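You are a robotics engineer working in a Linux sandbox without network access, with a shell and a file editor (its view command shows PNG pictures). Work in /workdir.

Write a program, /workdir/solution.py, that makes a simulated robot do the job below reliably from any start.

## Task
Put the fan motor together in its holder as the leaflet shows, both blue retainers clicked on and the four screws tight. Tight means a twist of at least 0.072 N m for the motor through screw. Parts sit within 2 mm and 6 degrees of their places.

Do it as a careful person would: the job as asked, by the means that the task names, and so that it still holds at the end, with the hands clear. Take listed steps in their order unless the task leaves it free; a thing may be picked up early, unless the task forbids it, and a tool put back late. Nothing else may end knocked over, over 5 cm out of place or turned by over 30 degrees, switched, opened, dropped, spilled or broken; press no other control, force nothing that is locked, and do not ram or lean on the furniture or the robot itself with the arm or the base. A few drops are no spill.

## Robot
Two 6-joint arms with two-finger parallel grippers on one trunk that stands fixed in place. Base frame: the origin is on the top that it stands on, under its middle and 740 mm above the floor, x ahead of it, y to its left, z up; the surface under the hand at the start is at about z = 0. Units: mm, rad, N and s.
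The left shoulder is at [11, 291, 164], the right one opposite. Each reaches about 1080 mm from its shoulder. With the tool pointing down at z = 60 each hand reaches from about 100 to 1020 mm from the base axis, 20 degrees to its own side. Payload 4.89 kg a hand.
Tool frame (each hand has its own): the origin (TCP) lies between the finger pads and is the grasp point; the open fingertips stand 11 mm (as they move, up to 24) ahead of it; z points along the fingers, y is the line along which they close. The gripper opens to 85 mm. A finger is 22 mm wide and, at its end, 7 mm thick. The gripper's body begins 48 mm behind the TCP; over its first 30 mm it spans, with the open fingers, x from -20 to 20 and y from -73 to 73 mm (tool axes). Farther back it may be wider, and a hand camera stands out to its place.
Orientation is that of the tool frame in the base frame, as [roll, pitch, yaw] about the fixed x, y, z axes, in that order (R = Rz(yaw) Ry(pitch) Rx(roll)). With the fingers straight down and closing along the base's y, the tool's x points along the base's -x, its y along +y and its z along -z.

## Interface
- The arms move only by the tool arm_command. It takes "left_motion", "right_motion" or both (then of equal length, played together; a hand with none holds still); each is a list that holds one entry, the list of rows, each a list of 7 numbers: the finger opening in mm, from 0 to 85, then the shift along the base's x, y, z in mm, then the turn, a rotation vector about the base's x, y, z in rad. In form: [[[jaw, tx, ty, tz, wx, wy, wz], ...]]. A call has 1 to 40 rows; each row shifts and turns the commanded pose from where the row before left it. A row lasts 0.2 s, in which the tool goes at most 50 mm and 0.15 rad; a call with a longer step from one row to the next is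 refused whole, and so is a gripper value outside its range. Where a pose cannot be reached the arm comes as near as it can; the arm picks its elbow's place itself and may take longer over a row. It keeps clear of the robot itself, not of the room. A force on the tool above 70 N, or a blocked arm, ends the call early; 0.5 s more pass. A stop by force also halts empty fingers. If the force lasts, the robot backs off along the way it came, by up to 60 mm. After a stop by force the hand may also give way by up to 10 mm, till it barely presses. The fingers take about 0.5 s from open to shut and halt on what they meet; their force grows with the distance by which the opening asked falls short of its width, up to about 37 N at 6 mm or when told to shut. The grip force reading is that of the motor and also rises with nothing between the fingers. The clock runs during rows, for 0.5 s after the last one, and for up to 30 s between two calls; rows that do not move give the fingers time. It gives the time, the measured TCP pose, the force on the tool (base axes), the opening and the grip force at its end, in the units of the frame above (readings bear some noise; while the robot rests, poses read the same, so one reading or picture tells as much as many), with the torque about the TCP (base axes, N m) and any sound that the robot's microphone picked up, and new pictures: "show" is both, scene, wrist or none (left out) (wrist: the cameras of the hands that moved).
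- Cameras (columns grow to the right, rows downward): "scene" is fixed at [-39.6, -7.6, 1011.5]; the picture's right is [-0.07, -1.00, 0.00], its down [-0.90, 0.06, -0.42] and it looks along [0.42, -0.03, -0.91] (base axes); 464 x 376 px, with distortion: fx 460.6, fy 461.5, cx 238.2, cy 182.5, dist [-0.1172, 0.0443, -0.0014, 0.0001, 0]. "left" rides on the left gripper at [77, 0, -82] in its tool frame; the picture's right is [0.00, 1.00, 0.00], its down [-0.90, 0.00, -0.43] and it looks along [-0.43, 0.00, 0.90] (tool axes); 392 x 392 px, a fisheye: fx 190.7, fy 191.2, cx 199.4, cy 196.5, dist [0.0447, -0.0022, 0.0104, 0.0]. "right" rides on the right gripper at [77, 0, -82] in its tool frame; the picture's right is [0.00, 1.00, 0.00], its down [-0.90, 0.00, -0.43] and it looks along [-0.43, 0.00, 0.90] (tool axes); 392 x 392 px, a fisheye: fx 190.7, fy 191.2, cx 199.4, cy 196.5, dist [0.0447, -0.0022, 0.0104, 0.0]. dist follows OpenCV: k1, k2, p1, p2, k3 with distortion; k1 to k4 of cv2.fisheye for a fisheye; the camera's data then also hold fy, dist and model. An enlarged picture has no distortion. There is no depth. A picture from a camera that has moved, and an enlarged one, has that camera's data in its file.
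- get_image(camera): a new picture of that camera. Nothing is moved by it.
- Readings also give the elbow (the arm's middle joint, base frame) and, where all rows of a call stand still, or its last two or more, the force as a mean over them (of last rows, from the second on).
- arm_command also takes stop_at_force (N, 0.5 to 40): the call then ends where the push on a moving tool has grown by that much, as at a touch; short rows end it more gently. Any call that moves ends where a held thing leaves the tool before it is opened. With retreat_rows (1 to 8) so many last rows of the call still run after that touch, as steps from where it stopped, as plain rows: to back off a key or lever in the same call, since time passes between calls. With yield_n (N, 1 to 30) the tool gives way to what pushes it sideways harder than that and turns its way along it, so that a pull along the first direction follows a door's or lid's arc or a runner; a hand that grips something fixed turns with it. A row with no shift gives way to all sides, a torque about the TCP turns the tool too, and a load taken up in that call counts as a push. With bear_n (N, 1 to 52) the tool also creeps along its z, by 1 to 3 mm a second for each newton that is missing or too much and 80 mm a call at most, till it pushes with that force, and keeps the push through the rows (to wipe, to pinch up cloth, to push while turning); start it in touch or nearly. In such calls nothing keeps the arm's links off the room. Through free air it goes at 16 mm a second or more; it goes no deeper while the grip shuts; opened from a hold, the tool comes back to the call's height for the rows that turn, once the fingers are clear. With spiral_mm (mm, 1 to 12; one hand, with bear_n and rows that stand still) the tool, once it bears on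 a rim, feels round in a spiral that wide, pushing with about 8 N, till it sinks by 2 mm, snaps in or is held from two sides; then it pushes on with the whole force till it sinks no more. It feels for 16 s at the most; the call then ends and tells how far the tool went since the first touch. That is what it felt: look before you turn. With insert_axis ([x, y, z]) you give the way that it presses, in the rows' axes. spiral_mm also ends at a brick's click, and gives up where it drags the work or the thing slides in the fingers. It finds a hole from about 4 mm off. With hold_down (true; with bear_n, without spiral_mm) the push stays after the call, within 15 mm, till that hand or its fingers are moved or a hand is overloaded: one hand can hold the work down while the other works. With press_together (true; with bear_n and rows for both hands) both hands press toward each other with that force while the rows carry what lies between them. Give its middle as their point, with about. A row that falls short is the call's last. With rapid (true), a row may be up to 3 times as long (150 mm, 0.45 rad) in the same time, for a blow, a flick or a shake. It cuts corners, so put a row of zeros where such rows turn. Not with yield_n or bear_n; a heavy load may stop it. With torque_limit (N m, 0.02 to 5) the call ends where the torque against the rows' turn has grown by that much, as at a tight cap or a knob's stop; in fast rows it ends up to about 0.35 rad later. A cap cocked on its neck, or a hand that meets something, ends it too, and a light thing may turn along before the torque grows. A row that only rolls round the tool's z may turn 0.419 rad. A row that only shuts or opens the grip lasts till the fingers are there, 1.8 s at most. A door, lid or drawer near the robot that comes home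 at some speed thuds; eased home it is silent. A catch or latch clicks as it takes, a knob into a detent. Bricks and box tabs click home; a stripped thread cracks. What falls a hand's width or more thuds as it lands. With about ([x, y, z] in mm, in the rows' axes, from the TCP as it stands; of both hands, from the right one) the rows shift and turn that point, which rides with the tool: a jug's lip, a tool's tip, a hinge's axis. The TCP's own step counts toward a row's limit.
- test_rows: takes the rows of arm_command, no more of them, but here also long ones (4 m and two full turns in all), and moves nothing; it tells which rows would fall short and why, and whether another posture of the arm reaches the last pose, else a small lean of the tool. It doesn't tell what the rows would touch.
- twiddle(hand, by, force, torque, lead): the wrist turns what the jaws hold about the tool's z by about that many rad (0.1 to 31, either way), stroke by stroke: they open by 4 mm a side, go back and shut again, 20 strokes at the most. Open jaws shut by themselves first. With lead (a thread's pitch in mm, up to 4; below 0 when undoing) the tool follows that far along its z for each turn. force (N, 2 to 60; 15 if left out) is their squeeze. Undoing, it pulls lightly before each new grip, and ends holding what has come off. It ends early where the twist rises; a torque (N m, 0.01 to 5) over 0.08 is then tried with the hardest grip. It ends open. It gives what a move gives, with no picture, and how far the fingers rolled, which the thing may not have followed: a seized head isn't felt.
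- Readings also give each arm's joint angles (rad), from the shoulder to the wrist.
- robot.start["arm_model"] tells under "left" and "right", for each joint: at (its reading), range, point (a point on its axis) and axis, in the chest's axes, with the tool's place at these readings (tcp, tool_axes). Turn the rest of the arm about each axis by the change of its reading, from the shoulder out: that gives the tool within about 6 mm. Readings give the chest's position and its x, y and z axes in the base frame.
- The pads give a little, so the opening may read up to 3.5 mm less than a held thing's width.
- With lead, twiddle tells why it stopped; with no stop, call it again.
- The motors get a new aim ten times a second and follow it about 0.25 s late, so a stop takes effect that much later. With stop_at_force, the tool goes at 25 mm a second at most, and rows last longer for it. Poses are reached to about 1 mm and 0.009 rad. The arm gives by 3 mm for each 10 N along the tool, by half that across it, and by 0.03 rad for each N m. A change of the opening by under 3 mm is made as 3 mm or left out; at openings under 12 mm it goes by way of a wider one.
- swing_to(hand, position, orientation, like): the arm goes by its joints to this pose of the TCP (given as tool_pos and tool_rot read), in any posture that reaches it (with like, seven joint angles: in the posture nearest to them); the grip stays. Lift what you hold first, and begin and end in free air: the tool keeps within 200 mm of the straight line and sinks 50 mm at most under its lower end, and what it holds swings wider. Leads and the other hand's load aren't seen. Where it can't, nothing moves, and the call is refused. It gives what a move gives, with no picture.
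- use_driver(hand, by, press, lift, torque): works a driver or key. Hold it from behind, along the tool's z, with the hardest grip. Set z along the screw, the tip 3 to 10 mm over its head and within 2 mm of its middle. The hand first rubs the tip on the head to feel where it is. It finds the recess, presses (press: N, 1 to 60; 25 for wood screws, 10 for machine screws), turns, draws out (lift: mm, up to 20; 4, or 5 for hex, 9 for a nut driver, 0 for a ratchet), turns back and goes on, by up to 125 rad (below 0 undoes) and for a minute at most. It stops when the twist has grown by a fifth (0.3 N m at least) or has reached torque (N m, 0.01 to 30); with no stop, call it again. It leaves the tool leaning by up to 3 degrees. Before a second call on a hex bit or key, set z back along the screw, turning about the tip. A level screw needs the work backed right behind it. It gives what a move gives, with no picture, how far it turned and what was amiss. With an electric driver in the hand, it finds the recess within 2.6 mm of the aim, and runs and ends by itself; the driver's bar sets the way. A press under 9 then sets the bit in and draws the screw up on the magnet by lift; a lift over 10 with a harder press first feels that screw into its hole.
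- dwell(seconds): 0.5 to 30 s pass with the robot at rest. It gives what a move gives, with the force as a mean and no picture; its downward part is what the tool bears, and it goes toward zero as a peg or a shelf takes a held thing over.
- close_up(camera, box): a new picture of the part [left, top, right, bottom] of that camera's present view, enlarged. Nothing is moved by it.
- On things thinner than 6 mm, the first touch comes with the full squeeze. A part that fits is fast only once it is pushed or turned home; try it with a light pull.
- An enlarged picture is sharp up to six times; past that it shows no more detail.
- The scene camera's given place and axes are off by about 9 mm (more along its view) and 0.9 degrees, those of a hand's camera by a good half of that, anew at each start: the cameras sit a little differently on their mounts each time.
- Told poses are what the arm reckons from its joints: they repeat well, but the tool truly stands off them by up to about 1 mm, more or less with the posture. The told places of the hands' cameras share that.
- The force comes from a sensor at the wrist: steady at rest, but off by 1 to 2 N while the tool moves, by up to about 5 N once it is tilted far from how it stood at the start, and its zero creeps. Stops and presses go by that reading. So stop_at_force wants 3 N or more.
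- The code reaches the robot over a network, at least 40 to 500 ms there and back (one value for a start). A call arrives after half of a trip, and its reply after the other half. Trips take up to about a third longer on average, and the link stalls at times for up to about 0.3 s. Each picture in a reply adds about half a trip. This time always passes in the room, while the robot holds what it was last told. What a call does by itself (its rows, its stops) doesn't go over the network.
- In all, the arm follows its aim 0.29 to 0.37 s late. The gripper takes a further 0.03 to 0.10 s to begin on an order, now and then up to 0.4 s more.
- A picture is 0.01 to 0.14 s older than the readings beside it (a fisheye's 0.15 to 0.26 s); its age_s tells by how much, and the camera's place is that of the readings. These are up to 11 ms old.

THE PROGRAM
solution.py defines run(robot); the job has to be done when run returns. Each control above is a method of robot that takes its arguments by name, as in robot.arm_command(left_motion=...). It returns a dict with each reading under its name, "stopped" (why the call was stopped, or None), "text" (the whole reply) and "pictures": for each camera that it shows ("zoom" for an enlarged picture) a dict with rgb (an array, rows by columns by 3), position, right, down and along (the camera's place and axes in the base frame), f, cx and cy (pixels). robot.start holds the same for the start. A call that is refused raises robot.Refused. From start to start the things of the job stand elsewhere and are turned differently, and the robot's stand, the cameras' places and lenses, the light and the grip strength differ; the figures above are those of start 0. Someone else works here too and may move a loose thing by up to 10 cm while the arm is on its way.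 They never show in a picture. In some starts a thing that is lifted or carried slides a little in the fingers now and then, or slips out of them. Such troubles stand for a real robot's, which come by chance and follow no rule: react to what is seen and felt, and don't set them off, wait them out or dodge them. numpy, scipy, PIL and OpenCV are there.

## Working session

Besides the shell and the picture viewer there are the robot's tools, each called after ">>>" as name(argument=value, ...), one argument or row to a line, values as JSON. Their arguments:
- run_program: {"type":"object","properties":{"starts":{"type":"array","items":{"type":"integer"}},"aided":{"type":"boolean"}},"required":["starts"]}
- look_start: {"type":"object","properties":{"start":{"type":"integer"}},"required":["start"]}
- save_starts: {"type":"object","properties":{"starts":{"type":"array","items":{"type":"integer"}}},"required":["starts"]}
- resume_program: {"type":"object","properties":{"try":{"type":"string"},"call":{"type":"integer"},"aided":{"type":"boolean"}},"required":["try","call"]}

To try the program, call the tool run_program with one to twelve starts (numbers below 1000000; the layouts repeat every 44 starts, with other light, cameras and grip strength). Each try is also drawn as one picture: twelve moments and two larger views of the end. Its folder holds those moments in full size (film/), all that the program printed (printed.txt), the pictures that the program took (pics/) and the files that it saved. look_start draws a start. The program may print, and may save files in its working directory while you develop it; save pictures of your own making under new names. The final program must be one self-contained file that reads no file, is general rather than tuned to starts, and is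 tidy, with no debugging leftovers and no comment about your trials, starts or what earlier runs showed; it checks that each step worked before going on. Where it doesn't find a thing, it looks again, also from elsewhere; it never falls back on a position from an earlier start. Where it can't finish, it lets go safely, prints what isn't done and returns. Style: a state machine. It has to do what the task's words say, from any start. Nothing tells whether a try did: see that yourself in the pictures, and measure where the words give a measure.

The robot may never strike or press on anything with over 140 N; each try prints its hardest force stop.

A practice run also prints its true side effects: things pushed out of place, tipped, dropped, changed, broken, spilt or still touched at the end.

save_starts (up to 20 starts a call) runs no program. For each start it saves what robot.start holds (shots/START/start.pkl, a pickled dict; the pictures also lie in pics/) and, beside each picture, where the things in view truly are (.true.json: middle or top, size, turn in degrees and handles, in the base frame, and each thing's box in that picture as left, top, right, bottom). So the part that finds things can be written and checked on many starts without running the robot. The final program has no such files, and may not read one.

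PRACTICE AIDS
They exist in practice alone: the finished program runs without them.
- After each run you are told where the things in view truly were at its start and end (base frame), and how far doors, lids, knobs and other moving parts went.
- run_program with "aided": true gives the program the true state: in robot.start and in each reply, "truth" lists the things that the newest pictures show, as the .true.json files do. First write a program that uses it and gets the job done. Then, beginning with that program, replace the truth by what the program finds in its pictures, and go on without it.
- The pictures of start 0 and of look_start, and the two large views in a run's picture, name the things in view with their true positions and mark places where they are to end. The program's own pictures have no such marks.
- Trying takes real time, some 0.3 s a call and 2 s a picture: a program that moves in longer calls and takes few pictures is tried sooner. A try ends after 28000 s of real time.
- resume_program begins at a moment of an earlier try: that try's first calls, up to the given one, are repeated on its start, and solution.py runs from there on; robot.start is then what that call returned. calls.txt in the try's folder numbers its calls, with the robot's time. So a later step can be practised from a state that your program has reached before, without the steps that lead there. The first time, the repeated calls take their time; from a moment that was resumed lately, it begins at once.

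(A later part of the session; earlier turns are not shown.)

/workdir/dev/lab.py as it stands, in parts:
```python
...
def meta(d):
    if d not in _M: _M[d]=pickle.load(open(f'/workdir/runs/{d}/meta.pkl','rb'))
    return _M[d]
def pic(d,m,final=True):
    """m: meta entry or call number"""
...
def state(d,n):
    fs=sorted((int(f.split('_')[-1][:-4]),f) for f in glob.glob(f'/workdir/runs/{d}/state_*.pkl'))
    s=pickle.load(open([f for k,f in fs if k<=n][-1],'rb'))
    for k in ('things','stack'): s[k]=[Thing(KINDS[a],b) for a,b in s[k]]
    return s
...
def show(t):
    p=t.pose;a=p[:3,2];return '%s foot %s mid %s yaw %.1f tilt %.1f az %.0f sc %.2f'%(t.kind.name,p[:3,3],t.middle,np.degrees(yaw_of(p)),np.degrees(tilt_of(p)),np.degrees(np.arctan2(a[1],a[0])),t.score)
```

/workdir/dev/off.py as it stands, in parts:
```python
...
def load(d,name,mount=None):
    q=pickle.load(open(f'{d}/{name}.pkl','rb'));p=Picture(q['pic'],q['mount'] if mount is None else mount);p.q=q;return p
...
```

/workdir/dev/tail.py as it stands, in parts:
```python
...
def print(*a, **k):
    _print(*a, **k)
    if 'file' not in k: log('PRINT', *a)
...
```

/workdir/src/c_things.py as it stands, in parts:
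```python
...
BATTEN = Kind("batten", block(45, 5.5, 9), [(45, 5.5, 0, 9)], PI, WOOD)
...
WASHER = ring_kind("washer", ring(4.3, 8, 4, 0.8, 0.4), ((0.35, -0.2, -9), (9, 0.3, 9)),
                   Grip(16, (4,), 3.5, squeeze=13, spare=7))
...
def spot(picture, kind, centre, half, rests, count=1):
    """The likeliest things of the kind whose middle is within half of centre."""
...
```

```bash
cd /workdir && cat src/e_bench.py
```

```text
# ---------------------------------------------------------------- the bench

@dataclass(eq=False)
class Grasp:
    """The tool's pose round a thing, and the pose that the thing then has in the tool's frame."""
    tool: np.ndarray
    held: np.ndarray
    direct: bool
    hand: Hand = None


def ways_to_take(thing):
    """Grasps with their costs. In those that aren't direct the thing can only be put aside."""
    kind, grip, axis = thing.kind, thing.kind.grip, thing.pose[:3, 2]
    upright = tilt_of(thing.pose) < 0.05
    first = yaw_of(thing.pose) if upright else np.arctan2(axis[1], axis[0])
    tip, closed = fingertip(grip.width), finger_balls(grip.width)
    costs = {} if upright and kind.head else {kind.rests[0][0] + lean: 25 + 10 * abs(lean) for lean in DETOURS}
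    costs.update({angle: 2 * n for n, angle in enumerate(grip.angles)})
    for yaw in first + np.arange(0, 2 * PI - 0.01, kind.period or PI / 12):
        ahead, left = turn([0, 0, yaw]).T[:2]
        for angle, height in itertools.product(costs, grip.heights):
            lean = angle - np.arctan2(axis @ ahead, axis[2])
            if abs(axis @ left) > 0.13 or abs(lean) > 1.1:
                continue
            anchor = apply(thing.pose, [0, 0, height])
            centred = tool_pose(anchor, yaw, lean) @ posed([0, 0, grip.depth - tip])
            floor = anchor[2] - grip.depth if upright else 0.7
            for offset, lift in itertools.product((0, 4, -4, 7, -7), (0, 0.35 * grip.depth)):
                tool = shifted(centred, -offset * centred[:3, 0])
                tool = shifted(tool, (max(floor - lowest(carried(closed, tool)), 0) + lift) * UP)
                x, _, z = (anchor - tool[:3, 3]) @ tool[:3, :3]
                bite = (tip - z) / grip.depth
                if abs(x) < 9 and bite > 0.35:
                    held = posed([x, 0, z], 0, angle - PI) @ posed([0, 0, -height])
                    cost = costs[angle] + 0.8 * abs(x) + 12 * (1 - bite) + 1.5 * grip.heights.index(height)
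                    yield cost + 20 * abs(axis @ left), Grasp(tool, held, angle in grip.angles)


DETOURS = np.radians([0, 15, -15, 30, -30, 45, -45])
PARKS = [(440, 310, 340), (560, 390, 420), (600, 130, 450)]
# Rounds of looking at the table: the hand (1: left, -1: right), its x and y, and its yaw.
ROUNDS = [[(1, 400, 285, 0.0), (-1, 400, -285, 0.0), (-1, 400, 0, 0.0)],
          [(1, 350, 330, 0.6), (1, 350, 60, -0.6), (-1, 350, -330, -0.6), (-1, 350, -60, 0.6)],
          [(1, 440, 240, -1.6), (1, 300, 40, 1.6), (-1, 440, -240, 1.6), (-1, 300, -40, -1.6)]]
TILES = grid([-250, -75, 100], [-95, 95])
CELLS = grid([-50, 50], [-50, 50])


def alike(pose, other, distance):
    return norm((pose - other)[:3, 3]) < distance and norm((pose - other)[:3, :3]) < 0.1


class Bench:
    """Both hands and all that is known of the table."""

    def __init__(self, robot):
        self.hands = {1: Hand(robot, "left"), -1: Hand(robot, "right")}
        self.things = [Thing(PEDESTAL, np.eye(4))]    # what stands or lies about
        self.stack = []                               # what has been put in its place
        self.ghosts = []                              # what wasn't there at a closer look
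        self.refused = []                             # grasps that could not be made
        self.tiles = {}                               # the pictures of each round

    def known(self, kind):
        return [thing for thing in self.things if thing.kind is kind]

    @property
    def obstacles(self):
        return self.things + self.stack

    def ceiling(self, point):
        """The height of what stands near point."""
        column = np.linspace(at(point, 0), at(point, 200), 21)
        return max([thing.top for thing in self.obstacles
                    if thing.kind is not LEAFLET and thing.distance(column).min() < 45], default=0)

    # -- moving

    def routes(self, hand, goal):
        """Lists of corners that lead up, across and down to goal, clear of all that is known."""
        start = hand.pose
        low, high = sorted([start[2, 3], goal[2, 3]])
        allowed = hand.overhang(hand.sweep([start, goal], anyhow=True)) + 3
        level_or_sloping = np.arange(high, high + 330, 25), np.arange(low, high - 25, 25)
        for bow, levels in itertools.product((0, 90, 180), level_or_sloping):
            for level in levels:
                up, over = (shifted(pose, max(level - pose[2, 3], 0) * UP) for pose in (start, goal))
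                x, y, z, yaw, lean = (hand.coordinates(up) + hand.coordinates(over)) / 2
                across = [up, tool_pose([x + bow, y, z], yaw, lean), over]
                balls = hand.sweep(hand.path(across, 20))
                if (balls is not None and lowest(balls) > 50 and hand.overhang(balls) < allowed
                        and gap(balls, self.obstacles) > 10):
                    yield across + [goal]
                    break

    def make_way(self, hand, poses):
        """Sees that the other arm is clear of this one at the poses; returns whether it is."""
        other, mine = self.hands[-hand.outward], hand.sweep(poses)
        if mine is None:
            return False
        if apart(mine, other.sweep([other.pose], anyhow=True)) > 30:
            return True
        parks = [tool_pose([x, other.outward * y, z], 0) for x, y, z in PARKS]
        rooms = [min(apart(mine, other.sweep([park])), 40) for park in parks]
        room, park = max(rooms), parks[np.argmax(rooms)]
        if room < 0 or norm((park - other.pose)[:3, 3]) < 10:
            return room >= 0
        for corners in self.routes(other, park):
            theirs = other.sweep(other.path(corners, 50))
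            if (theirs is not None and apart(theirs, hand.sweep([hand.pose], anyhow=True)) > 0
                    and not other.objection(corners)):
                other.move(*corners)
                return True
        return False

    def travel(self, hand, goal, depth=0.0):
        """Takes the hand to goal if it can get there and sink by depth; returns whether it did."""
        bottom = shifted(goal, -depth * UP)
        column = hand.sweep([goal, shifted(goal, 40 * UP), shifted(goal, 80 * UP)])
        if column is None or gap(column, self.obstacles) < 3 or not self.make_way(hand, [goal, bottom]):
            return False
        for corners in self.routes(hand, goal):
            whole = corners + [bottom]
            objection = hand.objection(whole) if self.make_way(hand, hand.path(whole, 50)) else "the other arm"
            if not objection:
                hand.move(*corners)
                return True
            if "no clear posture" in objection:
                break
        return False

    def effort(self, hand, tool):
        """The hand's effort at the pose, without bound where its links come close to something."""
        effort = hand.effort(tool)
        return effort if effort < np.inf and gap(hand.posture(tool).links, self.obstacles) > 28 else np.inf

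    def park(self, hand):
        return any(self.travel(hand, tool_pose([x, hand.outward * y, z], 0)) for x, y, z in PARKS)

    # -- finding things

    def missing(self, wanted):
        return [kind for kind in dict.fromkeys(wanted) if len(self.known(kind)) < wanted.count(kind)]

    def credible(self, thing, picture):
        """Whether the thing is neither inside nor behind another, and no known ghost."""
        sight = np.linspace([*thing.middle, 0], [*picture.eye, 0], 120)
        sight[0, 3] = 0.6 * min(thing.kind.radius, 12)
        ghosts = [ghost for ghost in self.ghosts if ghost.kind is thing.kind]
        return gap(sight, self.obstacles) > 0 and gap(sight[:1], ghosts) > 0

    def add(self, thing):
        self.things.append(thing)
        if thing.kind is DRIVER_STAND:
            self.things.append(Thing(DRIVER, thing.pose @ posed([0, 0, 6], -PI / 2)))
        if thing.kind is SCREW_BLOCK:
            self.things += [Thing(SCREW, thing.pose @ posed(place)) for place in SCREW_PLACES]

    def recognise(self, tiles, wanted):
        """Adds what the tiles (picture, centre) show of the wanted things, usual rests first."""
        for usual, kind in itertools.product((True, False), [HOLDER, *FIXTURES, *LOOSE]):
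            rests = kind.rests[:kind.usual] if usual else kind.rests[kind.usual:]
            if kind in self.missing(wanted) and rests:
                found = [(thing, picture) for picture, centre in tiles for cell in CELLS
                         for thing in spot(picture, kind, centre + cell, 50, rests, 1 + (kind.span < 25))]
                for thing, picture in sorted(found, key=lambda pair: -pair[0].score):
                    sure = thing.score > (0.38 if kind.grip else 0.45)
                    if sure and kind in self.missing(wanted) and self.credible(thing, picture):
                        self.add(thing)

    def search(self, wanted):
        """Looks over the table, from ever new places, till all wanted things are known."""
        for n, posts in enumerate(ROUNDS):
            if not self.missing(wanted):
                return
            if n not in self.tiles:
                self.tiles[n] = []
                for side, x, y, yaw in posts:
                    hand = self.hands[side]
                    hand.jaw = 0.0
                    if self.travel(hand, tool_pose([x, y, 350], yaw)):
                        self.tiles[n] += [(hand.look(at(c, 0), 150), c) for c in TILES + (x, y)]
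            for picture, _ in self.tiles[n]:
                picture.correct()
            self.recognise(self.tiles[n], wanted)
        self.ghosts = []

    def find_leaflet(self):
        """It stands up at the far side, where a camera or a wrist could meet it."""
        for hand, y in itertools.product(self.hands.values(), (0, 100)):
            hand.jaw = 0.0
            if not self.known(LEAFLET) and self.travel(hand, tool_pose([380, y * hand.outward, 400], 0)):
                picture = hand.look([520, 0, 40], 380)
                found = [thing for cell in grid(range(470, 721, 60), range(-240, 241, 60))
                         for thing in spot(picture, LEAFLET, cell, 30, LEAFLET.rests)]
                self.things += sorted((t for t in found if t.score > 0.4), key=lambda t: -t.score)[:1]

    def calibrate(self, pictures, height):
        """Each hand adds three views of the holder to its pictures and fits its camera to them."""
        holder, poses = self.known(HOLDER)[0], []
        for hand in self.hands.values():
            hand.jaw, hand.shift = 85.0, np.zeros(3)
            above = at(holder.middle, height)
            heading = hand.posture(tool_pose(above, 0)).heading
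            for roll in (-2 * PI / 3, 0, 2 * PI / 3):
                if self.travel(hand, tool_pose(above, heading + roll)):
                    pictures[hand].append(hand.look(holder.middle, 90))
            if len(pictures[hand]) < 3:
                raise Trouble(f"the {hand.side} hand can't look at the holder from all sides")
            poses.append(hand.calibrate(pictures[hand], holder.pose))
        holder.pose = poses[1]
        self.hands[1].shift = at((poses[1] - poses[0])[:2, 3], 0)

    def view(self, hand, thing, height):
        """Two pictures of the thing from different sides, with the hand at height."""
        pictures, (x, y, _, yaw, _) = [], hand.coordinates(hand.pose)
        shape = thing.kind.head or thing.kind.shape
        point = apply(thing.pose, shape.middle)
        for swing in (0, 1, -1, 2, 0.5, -0.5):
            if len(pictures) < 2 and self.travel(hand, tool_pose(at(point, height), yaw + swing * PI / 2)):
                pictures.append(hand.look(point, np.linalg.norm(shape.edges[:, :3] - shape.middle, axis=1).max() + 9))
        if len(pictures) < 2:
            raise Trouble(f"the {thing.kind.name} can't be looked at from two sides")
        return pictures

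    def examine(self, hand, thing, afresh):
        """Corrects the thing's pose by a close look; forgets the thing if it isn't there."""
        kind = thing.kind
        stands = kind.head and tilt_of(thing.pose) < 0.05
        point = apply(thing.pose, kind.head.middle) if stands else thing.middle
        picture = hand.look(point, (3 * kind.radius if stands else kind.span) + 12)
        found = [measure([picture], kind, thing.pose, 8, looseness(kind, thing.pose))]
        if afresh and not stands:
            found += spot(picture, kind, thing.middle, 10, kind.rests)
        best = max(found, key=lambda t: t.score + 0.1 * (tilt_of(t.pose) < 0.05))
        if best.score < 0.4:
            self.things.remove(thing)
            self.ghosts.append(thing)
            raise Trouble(f"the {kind.name} is no longer where it was seen")
        thing.pose = best.pose
        if afresh and tilt_of(thing.pose) > 0.05:
            for side in (70, -70):
                if self.travel(hand, shifted(hand.pose, side * hand.pose[:3, 1])):
                    pictures = [picture, hand.look(point, kind.span + 12)]
                    thing.pose, _ = fit(pictures, kind.shape, thing.pose, (3, 3, 3, 0.15, 0.15, 0.15), 4.0)
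                    break

    # -- taking and leaving things

    def grasps(self, thing):
        """The grasps that keep clear of the other things, best first."""
        grip, order = thing.kind.grip, itertools.count()
        near = [other for other in self.obstacles if other is not thing and other.distance(thing.middle) < 350]
        balls = np.vstack([gripper_balls(grip.width + grip.spare), finger_balls(grip.width)])
        heap = [(cost, next(order), grasp) for cost, grasp in ways_to_take(thing)]
        heapq.heapify(heap)
        while heap:
            cost, _, grasp = heapq.heappop(heap)
            if grasp.hand:
                yield grasp
                continue
            column = np.vstack([carried(balls, shifted(grasp.tool, z * UP)) for z in (0, 10, 25, 45, 70)])
            room = min(gap(column, near), lowest(column) + 12, 12)
            for hand in self.hands.values():
                effort = self.effort(hand, grasp.tool) if room > 0.5 else np.inf
                if effort < np.inf:
                    total = cost + effort + 30 / (1 + room) - 30 / 13
                    heapq.heappush(heap, (total, next(order), replace(grasp, hand=hand)))

    def approach(self, thing):
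        """Brings a hand above the best grasp that it can reach, and returns that."""
        grip = thing.kind.grip
        for grasp in self.grasps(thing):
            hand = grasp.hand
            if not any(other.hand is hand and alike(other.tool, grasp.tool, 12) for other in self.refused):
                height = max(thing.top + 25, 60) - lowest(carried(finger_balls(grip.width), grasp.tool))
                hand.jaw = min(grip.width + grip.spare, 85)
                self.refused.append(grasp)
                if self.travel(hand, shifted(grasp.tool, height * UP), height):
                    return self.refused.pop()
        raise Trouble(f"neither hand can get at the {thing.kind.name}")

    def aim_at(self, thing):
        """Approaches and examines the thing till the hand stands right above its grasp."""
        grasp = self.approach(thing)
        for afresh in (True, False, False):
            before = grasp
            self.examine(grasp.hand, thing, afresh)
            grasp = self.approach(thing)
            if grasp.hand is before.hand and alike(grasp.tool, before.tool, 5):
                break
        return grasp

    def take(self, thing, grasp):
        hand, kind, grip = grasp.hand, thing.kind, thing.kind.grip
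        hover, goal = hand.pose[2, 3], grasp.tool[:3, 3]
        above = goal + (grip.depth + 6) * UP
        self.refused.append(grasp)
        if hand.feel(above - hand.pose[:3, 3], 5, 5):
            raise Trouble(f"the fingers met something above the {kind.name}")
        hand.settle(above, tolerance=0.7)
        on_table = lowest(carried(finger_balls(grip.width), grasp.tool)) < 1.5
        if hand.feel(goal - 2.5 * on_table * UP - hand.pose[:3, 3], 4, 0.8 if on_table else 1.5):
            if hand.pose[2, 3] > goal[2] + 2:
                raise Trouble(f"the fingers met something at the {kind.name}")
            hand.slide(0.7 * UP)
        self.refused = []
        hand.grip(grip.squeeze)
        if abs(hand.opening - grip.width + 0.8) > 2.8:
            raise Trouble(f"the fingers did not close on the {kind.name}")
        miss = (goal - hand.pose[:3, 3]) @ grasp.tool[:3, :3]
        hand.load = Thing(kind, shifted(grasp.held, miss * [1, 0, 1]))
        self.things.remove(thing)
        self.tiles = {}
        hand.slide((hover - hand.pose[2, 3]) * UP, 10)
        hand.check_load()

    def bring(self, hand, poses, height, exactly=True):
        """Brings the held thing to height above that of the poses which suits the arm best."""
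        def tool_for(pose):
            return shifted(pose, (height - pose[2, 3]) * UP) @ inverse(hand.load.pose)

        efforts = [self.effort(hand, pose @ inverse(hand.load.pose)) for pose in poses]
        for pose in (poses[n] for n in np.argsort(efforts) if efforts[n] < np.inf):
            if self.travel(hand, tool_for(pose), height - pose[2, 3]):
                if exactly:
                    hand.check_load()
                    hand.move(tool_for(pose))
                return pose
        raise Trouble(f"the {hand.load.kind.name} can't be brought to its place")

    def lower(self, hand, entry, home):
        """Feels the held thing's foot down from entry to home, trying round about where it sticks."""
        foot, height = hand.load.pose[:3, 3], entry[2] + 2.5
        hand.settle(at(entry, hand.foot[2]), foot, 1.0)
        if hand.feel(at(entry, height + 2) - hand.foot, 5, 4):
            height = hand.foot[2] + 2.5
        offset, centre, deepest, around = np.zeros(3), np.zeros(3), np.inf, iter(())
        while offset is not None:
            share = np.clip((entry[2] - height) / (entry[2] - home[2]), 0, 1)
            hand.settle(at(entry + share * (home - entry), height) + centre + offset, foot)
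            hand.feel(home + centre + offset - 1.5 * UP - hand.foot, 5, 1.3)
            if hand.foot[2] < home[2] + 1.8:
                return
            if hand.foot[2] < deepest - 2:
                centre, deepest, around = centre + offset, hand.foot[2], iter(AROUND)
            height, offset = hand.foot[2] + 2.5, next(around, None)
            hand.slide(2.5 * UP)
        raise Trouble(f"the {hand.load.kind.name} does not go into its place")

    def let_go(self, hand):
        """Opens the fingers and lifts them clear."""
        thing = Thing(hand.load.kind, hand.pose @ hand.load.pose)
        hand.load = None
        hand.grip(thing.kind.grip.width + thing.kind.grip.spare)
        hand.slide((max(self.ceiling(thing.middle), thing.top, 40) + 20 - hand.tips) * UP)

    def set_down(self, hand):
        """Lowers the held thing till it rests on whatever is under it, and lets go."""
        height = lowest(hand.sweep([hand.pose], anyhow=True))
        if not hand.feel(min(15 - height, 0) * UP, 5, 4):
            hand.feel(-20 * UP, 4, 1.5)
        self.let_go(hand)

    def withdraw(self, hand):
        """Lifts the hand clear of what stands round it; unless it has a load, it first opens."""
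        height = lowest(hand.sweep([hand.pose], anyhow=True))
        rise = max(self.ceiling(hand.foot if hand.load else hand.pose[:3, 3]), 40) + 20 - height
        if rise > 0:
            if not hand.load:
                hand.grip(hand.opening + 8)
            hand.slide(rise * UP)

    def put_aside(self, hand):
        """Sets the held thing down on a free spot, in its usual rest."""
        kind = hand.load.kind
        tilt, z = kind.rests[0]
        spots = grid(range(160, 461, 20), range(-260, 261, 20), [0])
        spots = spots[[min(norm((spot - h.base)[:2]) for h in self.hands.values()) > 290 for spot in spots]]
        lying = [posed([0, 0, z], yaw, tilt) for yaw in np.arange(8) * PI / 4]
        poses = [shifted(pose, at(spot - Thing(kind, pose).middle, 0)) for spot in spots for pose in lying]
        axes = np.array([apply(pose, np.linspace([0, 0, 0], kind.height * UP, 7)) for pose in poses])
        rooms = np.min([thing.distance(axes).min(1) for thing in self.obstacles], 0) - kind.radius
        costs = np.linalg.norm(axes[:, 3] - hand.foot, axis=1) / 50 - np.minimum(rooms, 50)
        handy = (poses[n] for n in np.argsort(costs)[:150] if rooms[n] > 10
                 and self.effort(hand, poses[n] @ inverse(hand.load.pose)) < 10
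                 and any(grasp.direct for grasp in itertools.islice(self.grasps(Thing(kind, poses[n])), 1)))
        pose = self.bring(hand, list(itertools.islice(handy, 6)), z + 55, exactly=False)
        self.set_down(hand)
        self.things.append(Thing(kind, pose))


AROUND = [radius * np.array([np.cos(a), np.sin(a), 0])
          for radius, n in ((1.1, 6), (2.2, 10)) for a in np.arange(n) * 2 * PI / n]
```

```bash
cd /workdir && cat src/f_job.py; cat dev/tail.py; cat build.sh
```

```text
# ---------------------------------------------------------------- the job

@dataclass
class Step:
    """A part, the thing on whose axis it goes, the height of its foot when home and where it first
    meets the others, how far it is left to slide down by itself, and the hole that it goes into."""
    kind: Kind
    on: Kind
    foot: float
    entry: float
    slide: float = 0.0
    hole: tuple = (0.0, 0.0)


STEPS = [
    Step(REAR_SHIELD, HOLDER, 30, 35),
    Step(BUSH, REAR_SHIELD, 40, 45),
    Step(FELT, REAR_SHIELD, 40, 52),
    Step(RETAINER, REAR_SHIELD, 46, 49),
    Step(WASHER, REAR_SHIELD, 54.5, 57),
    Step(STATOR, REAR_SHIELD, 49, 60),
    Step(ROTOR, REAR_SHIELD, 8, 58),
    Step(SLEEVE, REAR_SHIELD, 81, 164, slide=10),
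    Step(WASHER, REAR_SHIELD, 91, 164, slide=4),
    Step(FRONT_SHIELD, STATOR, 76, 144),
    *(Step(SCREW, FRONT_SHIELD, 57, 100.3, hole=hole) for hole in HOLES),
    Step(DRIVER, DRIVER_STAND, 6, 70),
    Step(BUSH, FRONT_SHIELD, 106, 164),
    Step(FELT, FRONT_SHIELD, 106, 118),
    Step(RETAINER, FRONT_SHIELD, 112, 157),
]
SHAFT_ENTRY = 140    # a part that meets the others higher than this goes over the shaft
TIGHT_HEAD = 104     # the height of a screw's head when it is driven home
TORQUE = 0.1
PATIENCE = 8         # troubles borne within one step

State = Enum("State", "SURVEY FIND PICK PUT_ASIDE TIGHTEN PLACE CLICK CONFIRM RECOVER FINISH")


class Job:
    """The state machine: each state is a method that does its work and returns the next state."""

    def __init__(self, robot):
        self.robot, self.bench = robot, Bench(robot)
        self.hand = self.bench.hands[-1]    # the one that worked last
        self.done, self.troubles, self.surveyed = 0, 0, False
        self.looks = 0                      # left to find the part in its place before it is sought
        self.direct, self.clicked = False, False
        self.shaft_top, self.tight = None, []

    def run(self):
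        state = State.SURVEY
        while state:
            try:
                state = getattr(self, state.name.lower())()
            except (Trouble, self.robot.Refused) as trouble:
                print(f"{state.name.lower()}: {trouble}")
                self.troubles += 1
                if state is State.FINISH:
                    return
                state = State.RECOVER if self.troubles < PATIENCE else State.FINISH

    @property
    def step(self):
        return STEPS[self.done]

    @property
    def wanted(self):
        return FIXTURES + [step.kind for step in STEPS[self.done:]]

    def fitted(self, kind):
        return [thing for thing in self.bench.obstacles if thing.kind is kind][-1]

    @property
    def home(self):
        """The pose in which the present step's part is to end."""
        base = self.fitted(self.step.on).pose
        return posed(at(apply(base, [*self.step.hole, 0]), self.step.foot), yaw_of(base))

    def sight(self, kind, pose):
        """The part near pose in the stack, measured from two sides."""
        height = max(self.bench.ceiling(pose[:3, 3]), Thing(kind, pose).top) + 45
        pictures = self.bench.view(self.hand, Thing(kind, pose), height)
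        return measure(pictures, kind, pose, 1.5 + 0.03 * kind.height,
                       (1.5, 1.5, 2, 0.02, 0.02, 0.03 * bool(kind.period)))

    def survey(self):
        bench = self.bench
        bench.search([HOLDER])
        if not bench.known(HOLDER):
            raise Trouble("the holder is nowhere to be seen")
        pictures = {hand: [] for hand in bench.hands.values()}
        bench.calibrate(pictures, 240)
        bench.find_leaflet()
        bench.search(self.wanted)
        bench.calibrate(pictures, 115)
        self.surveyed = True
        return State.FIND

    def find(self):
        if self.done == len(STEPS):
            return State.FINISH
        kind = self.step.kind
        if kind in self.bench.missing(self.wanted):
            self.bench.search(self.wanted)
        if not self.bench.known(kind):
            raise Trouble(f"no {kind.name} is to be seen")
        if self.step.entry > SHAFT_ENTRY:
            rotor = self.sight(ROTOR, posed(at(self.home[:3, 3], 8)))
            top = apply(rotor.pose, [0, 0, ROTOR.height])
            self.shaft_top = top if rotor.score > 0.45 else self.home[:3, 3]
        return State.PICK

    def pick(self):
        bench = self.bench
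        thing = min(bench.known(self.step.kind), key=lambda thing: norm(thing.middle - self.home[:3, 3]))
        grasp = bench.aim_at(thing)
        self.hand, self.direct = grasp.hand, grasp.direct
        bench.take(thing, grasp)
        if not grasp.direct:
            return State.PUT_ASIDE
        return State.TIGHTEN if thing.kind is DRIVER else State.PLACE

    def put_aside(self):
        self.bench.put_aside(self.hand)
        return State.PICK

    def tighten(self):
        bench, hand = self.bench, self.hand
        screws = [thing for thing in bench.stack if thing.kind is SCREW and thing not in self.tight]
        if not screws:
            return State.PLACE
        head, height = apply(screws[0].pose, [0, 0, SCREW.height]), bench.ceiling(screws[0].middle) + 15
        bench.bring(hand, [posed(head, hand.coordinates(hand.pose)[3])], height)
        tip = hand.load.pose[:3, 3]
        if hand.feel(head + 9 * UP - hand.foot, 5, 5):
            raise Trouble("the driver met something above the screw")
        hand.settle(head + 6 * UP, tip)
        stopped = hand.note(self.robot.use_driver(hand=hand.side, by=100, press=10, lift=4, torque=TORQUE))
        depth = hand.foot[2]
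        hand.slide((height - depth) * UP, 10)
        if "twist" not in stopped or depth > TIGHT_HEAD + 1:
            raise Trouble(f"the screw did not come tight: {stopped}")
        self.tight.append(screws[0])
        return State.TIGHTEN

    def place(self):
        bench, hand, step, home = self.bench, self.hand, self.step, self.home
        if step.kind is SCREW:
            yaws = np.arctan2(step.hole[1], step.hole[0]) + PI + np.array([0, 0.3, -0.3])
        else:
            yaws = {DRIVER: [-PI / 2], ROTOR: np.arange(8) * PI / 4}.get(step.kind, np.arange(4) * PI / 2)
        end, self.looks = home[:3, 3] + step.slide * UP, 2
        bench.bring(hand, [posed(end, yaw_of(home) + yaw) for yaw in yaws], bench.ceiling(end) + 15)
        bench.lower(hand, at(self.shaft_top if step.entry > SHAFT_ENTRY else end, step.entry), end)
        bench.let_go(hand)
        return State.CONFIRM

    def click(self):
        """Presses on the retainer's collar with the fingers a little apart, the shaft between them."""
        hand, top = self.hand, self.home[:3, 3] + RETAINER.height * UP
        hover, hand.heard = hand.pose[2, 3], ""
        hand.grip(12)
        tips = [0, 0, fingertip(hand.opening)]
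        hand.settle(at(top, hand.tips), tips)
        if hand.feel(top + 4 * UP - apply(hand.pose, tips), 5, 4):
            raise Trouble("the fingers met something above the retainer")
        hand.settle(top + 3 * UP, tips)
        if not hand.feel(-6 * UP, 5, 1):
            raise Trouble("the fingers did not meet the retainer")
        for force in (15, 25, 35, 45, 52):
            if "snap" not in hand.heard:
                hand.play(hand.still(6), bear_n=force)
        self.clicked = "snap" in hand.heard
        hand.slide((hover - hand.pose[2, 3]) * UP)
        if not self.clicked:
            raise Trouble("the retainer did not click")
        return State.CONFIRM

    def confirm(self):
        kind, home = self.step.kind, self.home
        if kind is DRIVER:
            home = home @ posed(0.0, -PI / 2)
        thing = self.sight(kind, home)
        miss = thing.middle - Thing(kind, home).middle
        if thing.score < 0.25 or norm(miss[:2]) > 2 + 0.03 * kind.height or abs(miss[2]) > 2:
            self.looks -= 1
            raise Trouble(f"the {kind.name} does not sit in its place")
        if kind is RETAINER and not self.clicked:
            return State.CLICK
        self.bench.stack.append(thing)
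        self.done, self.troubles, self.looks, self.clicked = self.done + 1, 0, 0, False
        return State.FIND

    def recover(self):
        """Gets the hand clear and takes the step up again from as far as it has come."""
        self.bench.tiles = {}
        self.bench.withdraw(self.hand)
        if not self.surveyed:
            return State.SURVEY
        if not self.hand.load:
            return State.CONFIRM if self.looks else State.FIND
        if self.step.kind is DRIVER:
            return State.TIGHTEN
        if self.direct and self.troubles % 2:
            return State.PLACE
        self.looks = 0
        return State.PUT_ASIDE

    def finish(self):
        for step in STEPS[self.done:]:
            print(f"not done: {step.kind.name}")
        self.bench.withdraw(self.hand)
        if self.hand.load:
            self.bench.put_aside(self.hand)
        for hand in self.bench.hands.values():
            self.bench.park(hand)


def run(robot):
    Job(robot).run()


# ======================================================== development only
import pickle as _pickle, time as _time, traceback as _tb, sys as _sys
np.set_printoptions(precision=2, suppress=True, linewidth=220)
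_LOG = open('log.txt', 'w'); _META = []; _N = [0]; _JOB = [None]; _TRUTH = {}; _CLOCK = [0.0]
_NAME = {'rear end shield': REAR_SHIELD, 'wound stator': STATOR, 'front end shield': FRONT_SHIELD, 'motor rotor': ROTOR, 'black spacer sleeve': SLEEVE,
         'oil felt ring': FELT, 'bronze bush': BUSH, 'red thrust washer': WASHER, 'blue bearing retainer': RETAINER, 'motor through screw': SCREW}
def log(*a): print('%4d %6.1f' % (_N[0], _CLOCK[0]), *a, file=_LOG, flush=True)
def _show(t):
    p = t.pose
    return '%s foot %s mid %s yaw %.1f tilt %.1f sc %.2f' % (t.kind.name, p[:3, 3], t.middle, np.degrees(yaw_of(p)), np.degrees(tilt_of(p)), t.score)
def _true(kind, point):
    c = [t for t in _TRUTH.get('now', []) if _NAME.get(t['name']) is kind or (kind is DRIVER and 'driver' in t['name'])]
    if not c: return ''
    t = min(c, key=lambda t: norm(np.subtract(t['centre'], point)))
    return '| TRUE %s yaw %s tilt %s z %s d=%s' % (t['centre'], t.get('yaw'), t.get('tilt'), t.get('foot_top_z'), np.subtract(point, t['centre']))
class _Robot:
    def __init__(s, r): s._r = r; s.start = r.start; s.Refused = r.Refused
    def __getattr__(s, name):
        f = getattr(s._r, name)
        def call(**k):
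            _N[0] += 1
            try: r = f(**k)
            except s.Refused as e:
                log('  REFUSED', name, e); raise
            _CLOCK[0] = r.get('clock', _CLOCK[0])
            if name == 'close_up': _TRUTH['now'] = r.get('truth', [])
            elif name == 'test_rows':
                if 'short' in r['text']: log('  test', r['text'][:5], r['text'].split('(')[1][:150])
            else:
                side = k.get('hand') or ('left' if 'left_motion' in k else 'right')
                why = (r['stopped'] or '').replace('the force on the tool changed by as much as was asked', 'TOUCH').split('; the commanded')[0].split('): ', 1)[-1]
                log('   .', name[:3], side[0], len(k.get(side + '_motion', [[]])[0]), {a: b for a, b in k.items() if 'motion' not in a} or '', np.array(r[side + '_tool_pos']), 'F', np.array(r[side + '_ft_force']),
                    'w', r[side + '_gripper_width'], 'g', r[side + '_grip_force'], why, r.get('heard') or '', r.get('turned') or '')
                if name == 'use_driver': log('   text', [l for l in r['text'].split('\n') if not any(q in l for q in ('tool_', '_force', 'torque:', 'gripper_w', 'joint', 'elbow', 'chest', 'clock'))])
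            return r
        return call
def _wrap(owner, name, after=None, before=None):
    f = getattr(owner, name)
    def g(*a, **k):
        if before: before(*a, **k)
        try: r = f(*a, **k)
        except Trouble as e:
            if after and name in ('check_load',): after(None, *a, **k)
            raise
        if after: after(r, *a, **k)
        return r
    setattr(owner, name, g)
def _look(p, h, point, radius):
    _META.append(dict(n=_N[0], side=h.side, told=h.told, opening=h.opening, mount=h.mount, bias=h.bias, shift=h.shift, point=np.array(point), radius=radius, who=_sys._getframe(2).f_code.co_name,
                      load=h.load and (h.load.kind.name, h.load.pose), truth=_TRUTH['now'], step=_JOB[0].done))
    _pickle.dump(_META, open('meta.pkl', 'wb'))
_wrap(Hand, 'look', _look)
_wrap(Hand, 'calibrate', lambda r, h, *a: log('calibrated', h.side, h.mount[:3, 3], Rotation.from_matrix(h.mount[:3, :3]).as_rotvec() * 1000, 'bias', h.bias, 'holder', r[:2, 3], np.degrees(yaw_of(r))))
def _load(r, h):
    t = Thing(h.load.kind, h.pose @ h.load.pose, h.load.score)
    log('load', h.side, 'in tool', h.load.pose[:3, 3], _show(t), _true(t.kind, t.middle))
_wrap(Hand, 'check_load', _load, lambda h: log('  nominal', h.load.pose[:3, 3]))
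_wrap(Bench, 'add', lambda r, b, t: log('found', _show(t)))
_wrap(Bench, 'find_leaflet', lambda r, b: log('leaflet', [_show(t) for t in b.known(LEAFLET)]))
_wrap(Bench, 'examine', lambda r, b, h, t, a: log('examined', _show(t), _true(t.kind, t.middle)))
_wrap(Bench, 'approach', lambda r, b, t: log('grasp', r.hand.side, r.tool[:3, 3], np.degrees(yaw_and_lean(r.tool)), 'held', r.held[:3, 3], '' if r.direct else 'INDIRECT'))
_wrap(Bench, 'lower', lambda r, b, h, e, home: log('lowered foot', h.foot, 'home', home))
_wrap(Job, 'sight', lambda r, j, k, p: log('sighted', _show(r), 'miss', r.middle - Thing(k, p).middle, _true(k, r.middle)))
_measure = measure
def measure(pictures, kind, *a):
    t = _measure(pictures, kind, *a)
    log('  measure', kind.name, '%.2f' % t.score, 'tint', pictures[0].tint(kind.shape, t.pose))
    return t
for _s in State:
    def _b(j, _s=_s):
        log('== STATE', _s.name, j.done, STEPS[j.done].kind.name if j.done < len(STEPS) else '', 'cpu %.0f' % _time.process_time())
        _pickle.dump(dict(state=_s.name, done=j.done, hand=j.hand.outward, things=[(t.kind.name, t.pose) for t in j.bench.things], stack=[(t.kind.name, t.pose) for t in j.bench.stack]), open('state_%d.pkl' % _N[0], 'wb'))
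    _wrap(Job, _s.name.lower(), None, _b)
_print = print
def print(*a, **k):
    _print(*a, **k)
    if 'file' not in k: log('PRINT', *a)
def run(robot):
    job = _JOB[0] = Job(_Robot(robot))
    try: job.run()
    except Exception:
        log(_tb.format_exc()); raise
    log('END done', job.done, 'cpu %.0f' % _time.process_time())
#!/bin/sh
cd /workdir
if [ "$1" = final ]; then cat src/[a-z]_*.py > solution.py; else cat src/[a-z]_*.py dev/tail.py > solution.py; fi
python -m py_compile solution.py && wc -l solution.py
```

```bash
cd /workdir && cat dev/lab.py; cat lg; cat dev/ed.py; ls; ls runs; ls dev; cat dev/x_self.py; cat /tmp/s4.py
```

```text
import glob,pickle,sys,time,os,json
for f in sorted(glob.glob('/workdir/src/[a-z]_*.py')):
    exec(compile(open(f).read(),f,'exec'))
np.set_printoptions(precision=2,suppress=True,linewidth=200)
KINDS={k.name:k for k in [HOLDER,LEAFLET,PEDESTAL,DRIVER,*FIXTURES,*LOOSE]}
NAME={'rear end shield':REAR_SHIELD,'wound stator':STATOR,'front end shield':FRONT_SHIELD,'motor rotor':ROTOR,'black spacer sleeve':SLEEVE,'oil felt ring':FELT,'bronze bush':BUSH,'red thrust washer':WASHER,'blue bearing retainer':RETAINER,'motor through screw':SCREW}
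class FakeHand:
    def __init__(s,**k): s.__dict__.update(k)
_M={}
def meta(d):
    if d not in _M: _M[d]=pickle.load(open(f'/workdir/runs/{d}/meta.pkl','rb'))
    return _M[d]
def pic(d,m,final=True):
    """m: meta entry or call number"""
    M=meta(d)
    if not isinstance(m,dict): m=[q for q in M if q['n']==m][0]
    fs=sorted(glob.glob(f'/workdir/runs/{d}/pics/*_zoom.json'),key=lambda f:int(os.path.basename(f).split('_')[0]))
    b=fs[len(fs)-len(M)+[q['n'] for q in M].index(m['n'])][:-5]
    data=json.load(open(b+'.json'));data['rgb']=cv2.imread(b+'.png')[...,::-1]
    c=[q for q in M if q['side']==m['side']][-1] if final else m
    p=Picture(data,FakeHand(told=m['told'],opening=m['opening'],mount=c['mount'],bias=c['bias'],shift=c['shift']));p.m=m
    return p
def state(d,n):
    fs=sorted((int(f.split('_')[-1][:-4]),f) for f in glob.glob(f'/workdir/runs/{d}/state_*.pkl'))
    s=pickle.load(open([f for k,f in fs if k<=n][-1],'rb'))
    for k in ('things','stack'): s[k]=[Thing(KINDS[a],b) for a,b in s[k]]
    return s
def draw(v,shape=None,pose=None,k=2,im=None,col=(0,255,0)):
    if im is None: im=cv2.resize(np.uint8(v.rgb),None,fx=k,fy=k,interpolation=cv2.INTER_CUBIC)
    if shape is not None:
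        P=apply(pose,shape.outline(pose,v.eye)[:,:3]);ok=v.shows(P)
        for u,o in zip(v.project(P),ok):
            if abs(u).max()<1e4: cv2.circle(im,(int(round((u[0]+.5)*k-.5)),int(round((u[1]+.5)*k-.5))),1 if k>1 else 0,col if o else (255,0,255),-1)
    return im
def sheet(ims,cols,out='/workdir/t.png'):
    h=max(i.shape[0] for i in ims);w=max(i.shape[1] for i in ims);rows=(len(ims)+cols-1)//cols
    o=np.zeros((h*rows,w*cols,3),np.uint8)
    for k,i in enumerate(ims): o[k//cols*h:k//cols*h+i.shape[0],k%cols*w:k%cols*w+i.shape[1]]=i
    cv2.imwrite(out,o[...,::-1])
def show(t):
    p=t.pose;a=p[:3,2];return '%s foot %s mid %s yaw %.1f tilt %.1f az %.0f sc %.2f'%(t.kind.name,p[:3,3],t.middle,np.degrees(yaw_of(p)),np.degrees(tilt_of(p)),np.degrees(np.arctan2(a[1],a[0])),t.score)
#!/bin/sh
# lg run from to [all]
if [ -n "$4" ]; then awk -v a=$2 -v b=$3 '$1>=a && $1<=b' /workdir/runs/$1/log.txt | cut -c1-${W:-190}
else awk -v a=$2 -v b=$3 '$1>=a && $1<=b' /workdir/runs/$1/log.txt | grep -v "   \. \|  test \|nominal\|not done" | cut -c1-${W:-190}; fi
def ed(name,*pairs):
    import glob
    p=glob.glob(f'/workdir/src/{name}*.py')[0] if len(name)==1 else name; s=open(p).read()
    for a,b in zip(pairs[::2],pairs[1::2]):
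        assert s.count(a)==1,(name,s.count(a),a)
        s=s.replace(a,b)
    open(p,'w').write(s)
__pycache__
build.sh
dev
lg
pics
runs
shots
solution.py
src
start0
t.png
t2.png
tile.py
002_start0
004_start0
005_start0
006_start0
007_start0
008_start0
009_start0
010_start0
011_start0
012_start0
013_start0
014_start0
015_start0
016_start0
017_start0
018_start0
019_start0
020_start0
020_start1
020_start2
020_start3
020_start4
020_start5
020_start6
020_start7
020_start8
020_start9
021_start0
021_start1
022_start0
022_start1
022_start2
022_start3
023_start0
023_start1
023_start10
023_start11
023_start2
023_start3
023_start4
023_start5
023_start6
023_start7
023_start8
023_start9
024_start0
base0.py
cal0.pkl
cand0.pkl
cand1.pkl
cand2.pkl
cand3.pkl
cand4.pkl
cand5.pkl
cand6.pkl
cand7.pkl
cand8.pkl
cand9.pkl
core.py
devtools.py
e1.py
e10.py
e11.py
e12.py
e13.py
e14.py
e2.py
e3.py
e4.py
e4lib.py
e5.py
e6.py
e7.py
e8.py
e9.py
ed.py
g1.py
g2.py
g3.py
g4.py
g5.py
lab.py
m1.py
m2.py
m3.py
m4.py
m5.py
m6.py
m7.py
off.py
prof.py
rawproj.py
s1.py
s2.py
s3.py
tail.py
truth20.pkl
vis0.py
x_self.py

import pickle
def run(robot):
    b=Bench(robot);L,Rr=b.hands[1],b.hands[-1]
    Rr.jaw=L.jaw=38.0
    Rr.move(tool_pose([440,-310,340],0));L.move(tool_pose([350,60,250],-0.3))
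    rng=np.random.default_rng(0);out=[]
    for i in range(750):
        k='ABC'[min(i%5//2,2)]
        lo,hi={'A':([40,-460,25],[260,-150,200]),'B':([40,130,25],[260,480,140]),'C':([0,-150,25],[130,150,120])}[k]
        for _ in range(200):
            goal=tool_pose(rng.uniform(lo,hi),rng.uniform(-PI,PI),rng.choice([0,0,.26,-.26,.52,-.52,.78,-.78]))
            wrist=goal[:3,3]-242*goal[:3,2];o=(wrist-L.base)[:2]
            if norm(o)>150 and abs(wrap(yaw_and_lean(goal)[0]-np.arctan2(o[1],o[0])-np.arcsin(134/norm(o))))<2.8 and norm(o)<880: break
        a,c=L.coordinates(L.pose),L.coordinates(goal)
        vs=np.linspace(a,c,41);poses=[tool_pose(v[:3],*v[3:]) for v in vs]
        rows=[[38.0,*map(float,(q-p)[:3,3]),*map(float,Rotation.from_matrix(q[:3,:3]@p[:3,:3].T).as_rotvec())] for p,q in zip(poses,poses[1:])]
        try: t=robot.test_rows(left_motion=[rows])['text']
        except robot.Refused as e: t='REF '+str(e)
        out.append((k,vs,t))
    pickle.dump(out,open('self.pkl','wb'))
exec(open('/tmp/s2.py').read().split('good=[]')[0])
from scipy.optimize import minimize
S=[]
for k,vs,t in D:
    m=re.search(r'row (\d+): ([^;]*); short by ([\d.]+) mm and ([\d.]+) rad',t)
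    n=int(m.group(1)) if m else 41
    if m and 'joint' in m.group(2): continue
    S.append((1,vs[n-1]))
    if m: S.append((-1,vs[n]))
G2=G[G[:,3]>5]
pre=[]
for s,v in S:
    tool=tool_pose(v[:3],*v[3:]);l=links(L,tool);pre.append((carried(G2,tool),l))
y=np.array([s for s,v in S])
def segd(P,a,b):
    t=np.clip((P-a)@(b-a)/((b-a)@(b-a)),0,1);return np.linalg.norm(P-a-t[:,None]*(b-a),axis=1)
def gaps(x,detail=False):
    r_up,r_sh,e,r_base,px,r_post,r_w,zb=x;out=[]
    for g,l in pre:
        m=np.vstack([g,B(l['wr'],r_w)]);P,r=m[:,:3],m[:,3];d=[]
        for o in (l,O):
            inw=unit(o['sh'][-1]-o['sh'][0])
            d+=[(segd(P,o['up'][0],o['up'][-1])-r).min()-r_up,(segd(P,o['sh'][0],o['sh'][-1]+e*inw)-r).min()-r_sh,(segd(P,o['base'][0],o['base'][-1]+zb*UP)-r).min()-r_base]
        d+=[(segd(P,np.array([px,0,0]),np.array([px,0,900]))-r).min()-r_post]
        out.append(d)
    return np.array(out) if detail else np.min(out,1)
def loss(x): return np.mean(np.logaddexp(0,-y*gaps(x)/4))
x0=np.array([70,70,20,90,-40,35,55,10.])
r=minimize(loss,x0,method='Powell',options=dict(xtol=.05,ftol=.003,maxfev=260));print(r.x.round(1),r.fun)
g=gaps(r.x);print('good',np.percentile(g[y>0],[0,1,5,20]).round(),'bad',np.percentile(g[y<0],[50,80,90,95,98,100]).round())
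d=gaps(r.x,True)
for i in np.argsort(-g*(y<0))[:14]: print(S[i][1][:3].round(),np.degrees(S[i][1][3:]).round(),d[i].round())
```

View /workdir/start0/pics/000_scene.png

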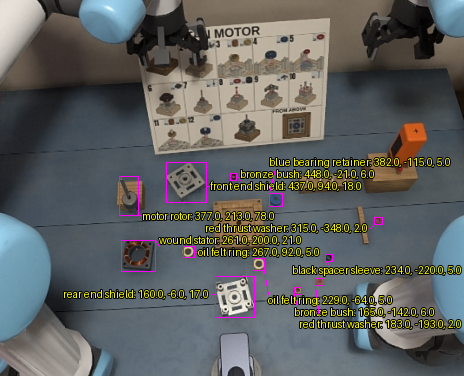

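```bash
cd /workdir && W=170 ./lg 023_start10 0 70 | grep -v STATE | head -12; cat > /tmp/w8.py <<'E'
exec(open('/workdir/dev/lab.py').read())
d='023_start8'
M=meta(d)
T=pickle.load(open('/workdir/dev/truth20.pkl','rb'))
print([t for t in T[8] if 'washer' in t['name']])
s=state(d,100); print([show(t) for t in s['things'] if t.kind is BATTEN])
c=np.array([351,-317,7.])
ims=[]
for m in M:
    if m['who']=='<listcomp>' or m['who']=='search':
        if np.abs(m['point'][:2]-c[:2]).max()<100 and m['n']<260:
            p=pic(d,m)
            for rests in (WASHER.rests[:1],WASHER.rests[1:]):
                f=spot(p,WASHER,c,15,rests)
                print(m['n'],p.eye.round(),[show(t) for t in f])
E
OMP_NUM_THREADS=1 python /tmp/w8.py
```

```text
  24   16.4 found holder foot [321.39 -76.66   0.  ] mid [321.39 -76.66  17.5 ] yaw -0.1 tilt 0.0 sc 0.78
  35   42.8 calibrated left [-0.57 -9.95 -2.22] [4.94 1.84 1.32] bias [0.71 0.86 0.  ] holder [319.78 -74.23] 0.029360036128879934
  46   65.8 calibrated right [ 0.22 -3.61  2.23] [-1.82  3.87 -2.42] bias [ 0.01 -0.16  0.  ] holder [320.05 -74.81] -0.1565423376514715
  51   77.7 leaflet ['leaflet foot [538.61 -74.42   0.  ] mid [631.53 -74.39 132.7 ] yaw 0.0 tilt 35.0 sc 0.85']
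  51   77.7 found driver stand foot [ 546.28 -222.74    0.  ] mid [ 546.28 -222.74   35.  ] yaw 0.0 tilt 0.0 sc 0.60
  51   77.7 found screw block foot [ 410.02 -285.08    0.  ] mid [ 410.02 -285.08   16.  ] yaw -0.1 tilt 0.0 sc 0.89
  51   77.7 found rotor stand foot [405.52 169.89   0.  ] mid [405.52 169.89  20.  ] yaw -0.0 tilt 0.0 sc 0.98
  51   77.7 found batten foot [ 305.01 -359.79    0.  ] mid [ 305.01 -359.79    4.5 ] yaw -0.0 tilt 0.0 sc 0.94
  51   77.7 found stator foot [324.24  61.36   0.  ] mid [324.24  61.36  21.  ] yaw 53.9 tilt 0.0 sc 0.88
  51   77.7 found front end shield foot [316.84 185.56   0.  ] mid [316.84 185.56  17.5 ] yaw 14.7 tilt 0.0 sc 0.87
  51   77.7 found rear end shield foot [130.67  -7.96   0.  ] mid [130.67  -7.96  17.  ] yaw 77.5 tilt 0.0 sc 0.70
  51   77.7 found rotor foot [ 508.9  -143.14   16.51] mid [460.83 -81.71  17.09] yaw 128.0 tilt 89.6 sc 0.57
[{'name': 'red thrust washer', 'centre': [224.0, -220.0, 2.0], 'size': [15.0, 16.0, 4.0], 'yaw': -124.0, 'tilt': 0, 'foot_top_z': [0.0, 4.0]}, {'name': 'red thrust washer', 'centre': [351.0, -317.0, 7.0], 'size': [15.0, 16.0, 4.0], 'yaw': -95.0, 'tilt': 48, 'foot_top_z': [-2.0, 16.0]}]
[]
13 [ 317. -283.  440.] ['washer foot [ 351.76 -320.2     0.  ] mid [ 351.76 -320.2     2.  ] yaw 0.0 tilt 0.0 az 0 sc 0.54']
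13 [ 317. -283.  440.] ['washer foot [ 348.78 -316.53    6.93] mid [ 349.85 -317.89    7.93] yaw -51.7 tilt 60.0 az -52 sc 0.65']
73 [ 283. -281.  439.] ['washer foot [ 352.43 -320.04    0.  ] mid [ 352.43 -320.04    2.  ] yaw 0.0 tilt 0.0 az 0 sc 0.52']
73 [ 283. -281.  439.] ['washer foot [ 348.84 -316.46    6.93] mid [ 349.9  -317.83    7.93] yaw -52.1 tilt 60.0 az -52 sc 0.64']
75 [ 283. -281.  439.] ['washer foot [ 352.52 -320.07    0.  ] mid [ 352.52 -320.07    2.  ] yaw 0.0 tilt 0.0 az 0 sc 0.46']
75 [ 283. -281.  439.] ['washer foot [ 348.82 -316.42    6.93] mid [ 349.89 -317.79    7.93] yaw -51.9 tilt 60.1 az -52 sc 0.64']
108 [ 441. -322.  440.] ['washer foot [ 350.33 -318.43    0.  ] mid [ 350.33 -318.43    2.  ] yaw 0.0 tilt 0.0 az 0 sc 0.50']
108 [ 441. -322.  440.] ['washer foot [ 350.99 -319.09    2.73] mid [ 350.71 -318.47    4.61] yaw 114.4 tilt 20.0 az 114 sc 0.58']
```

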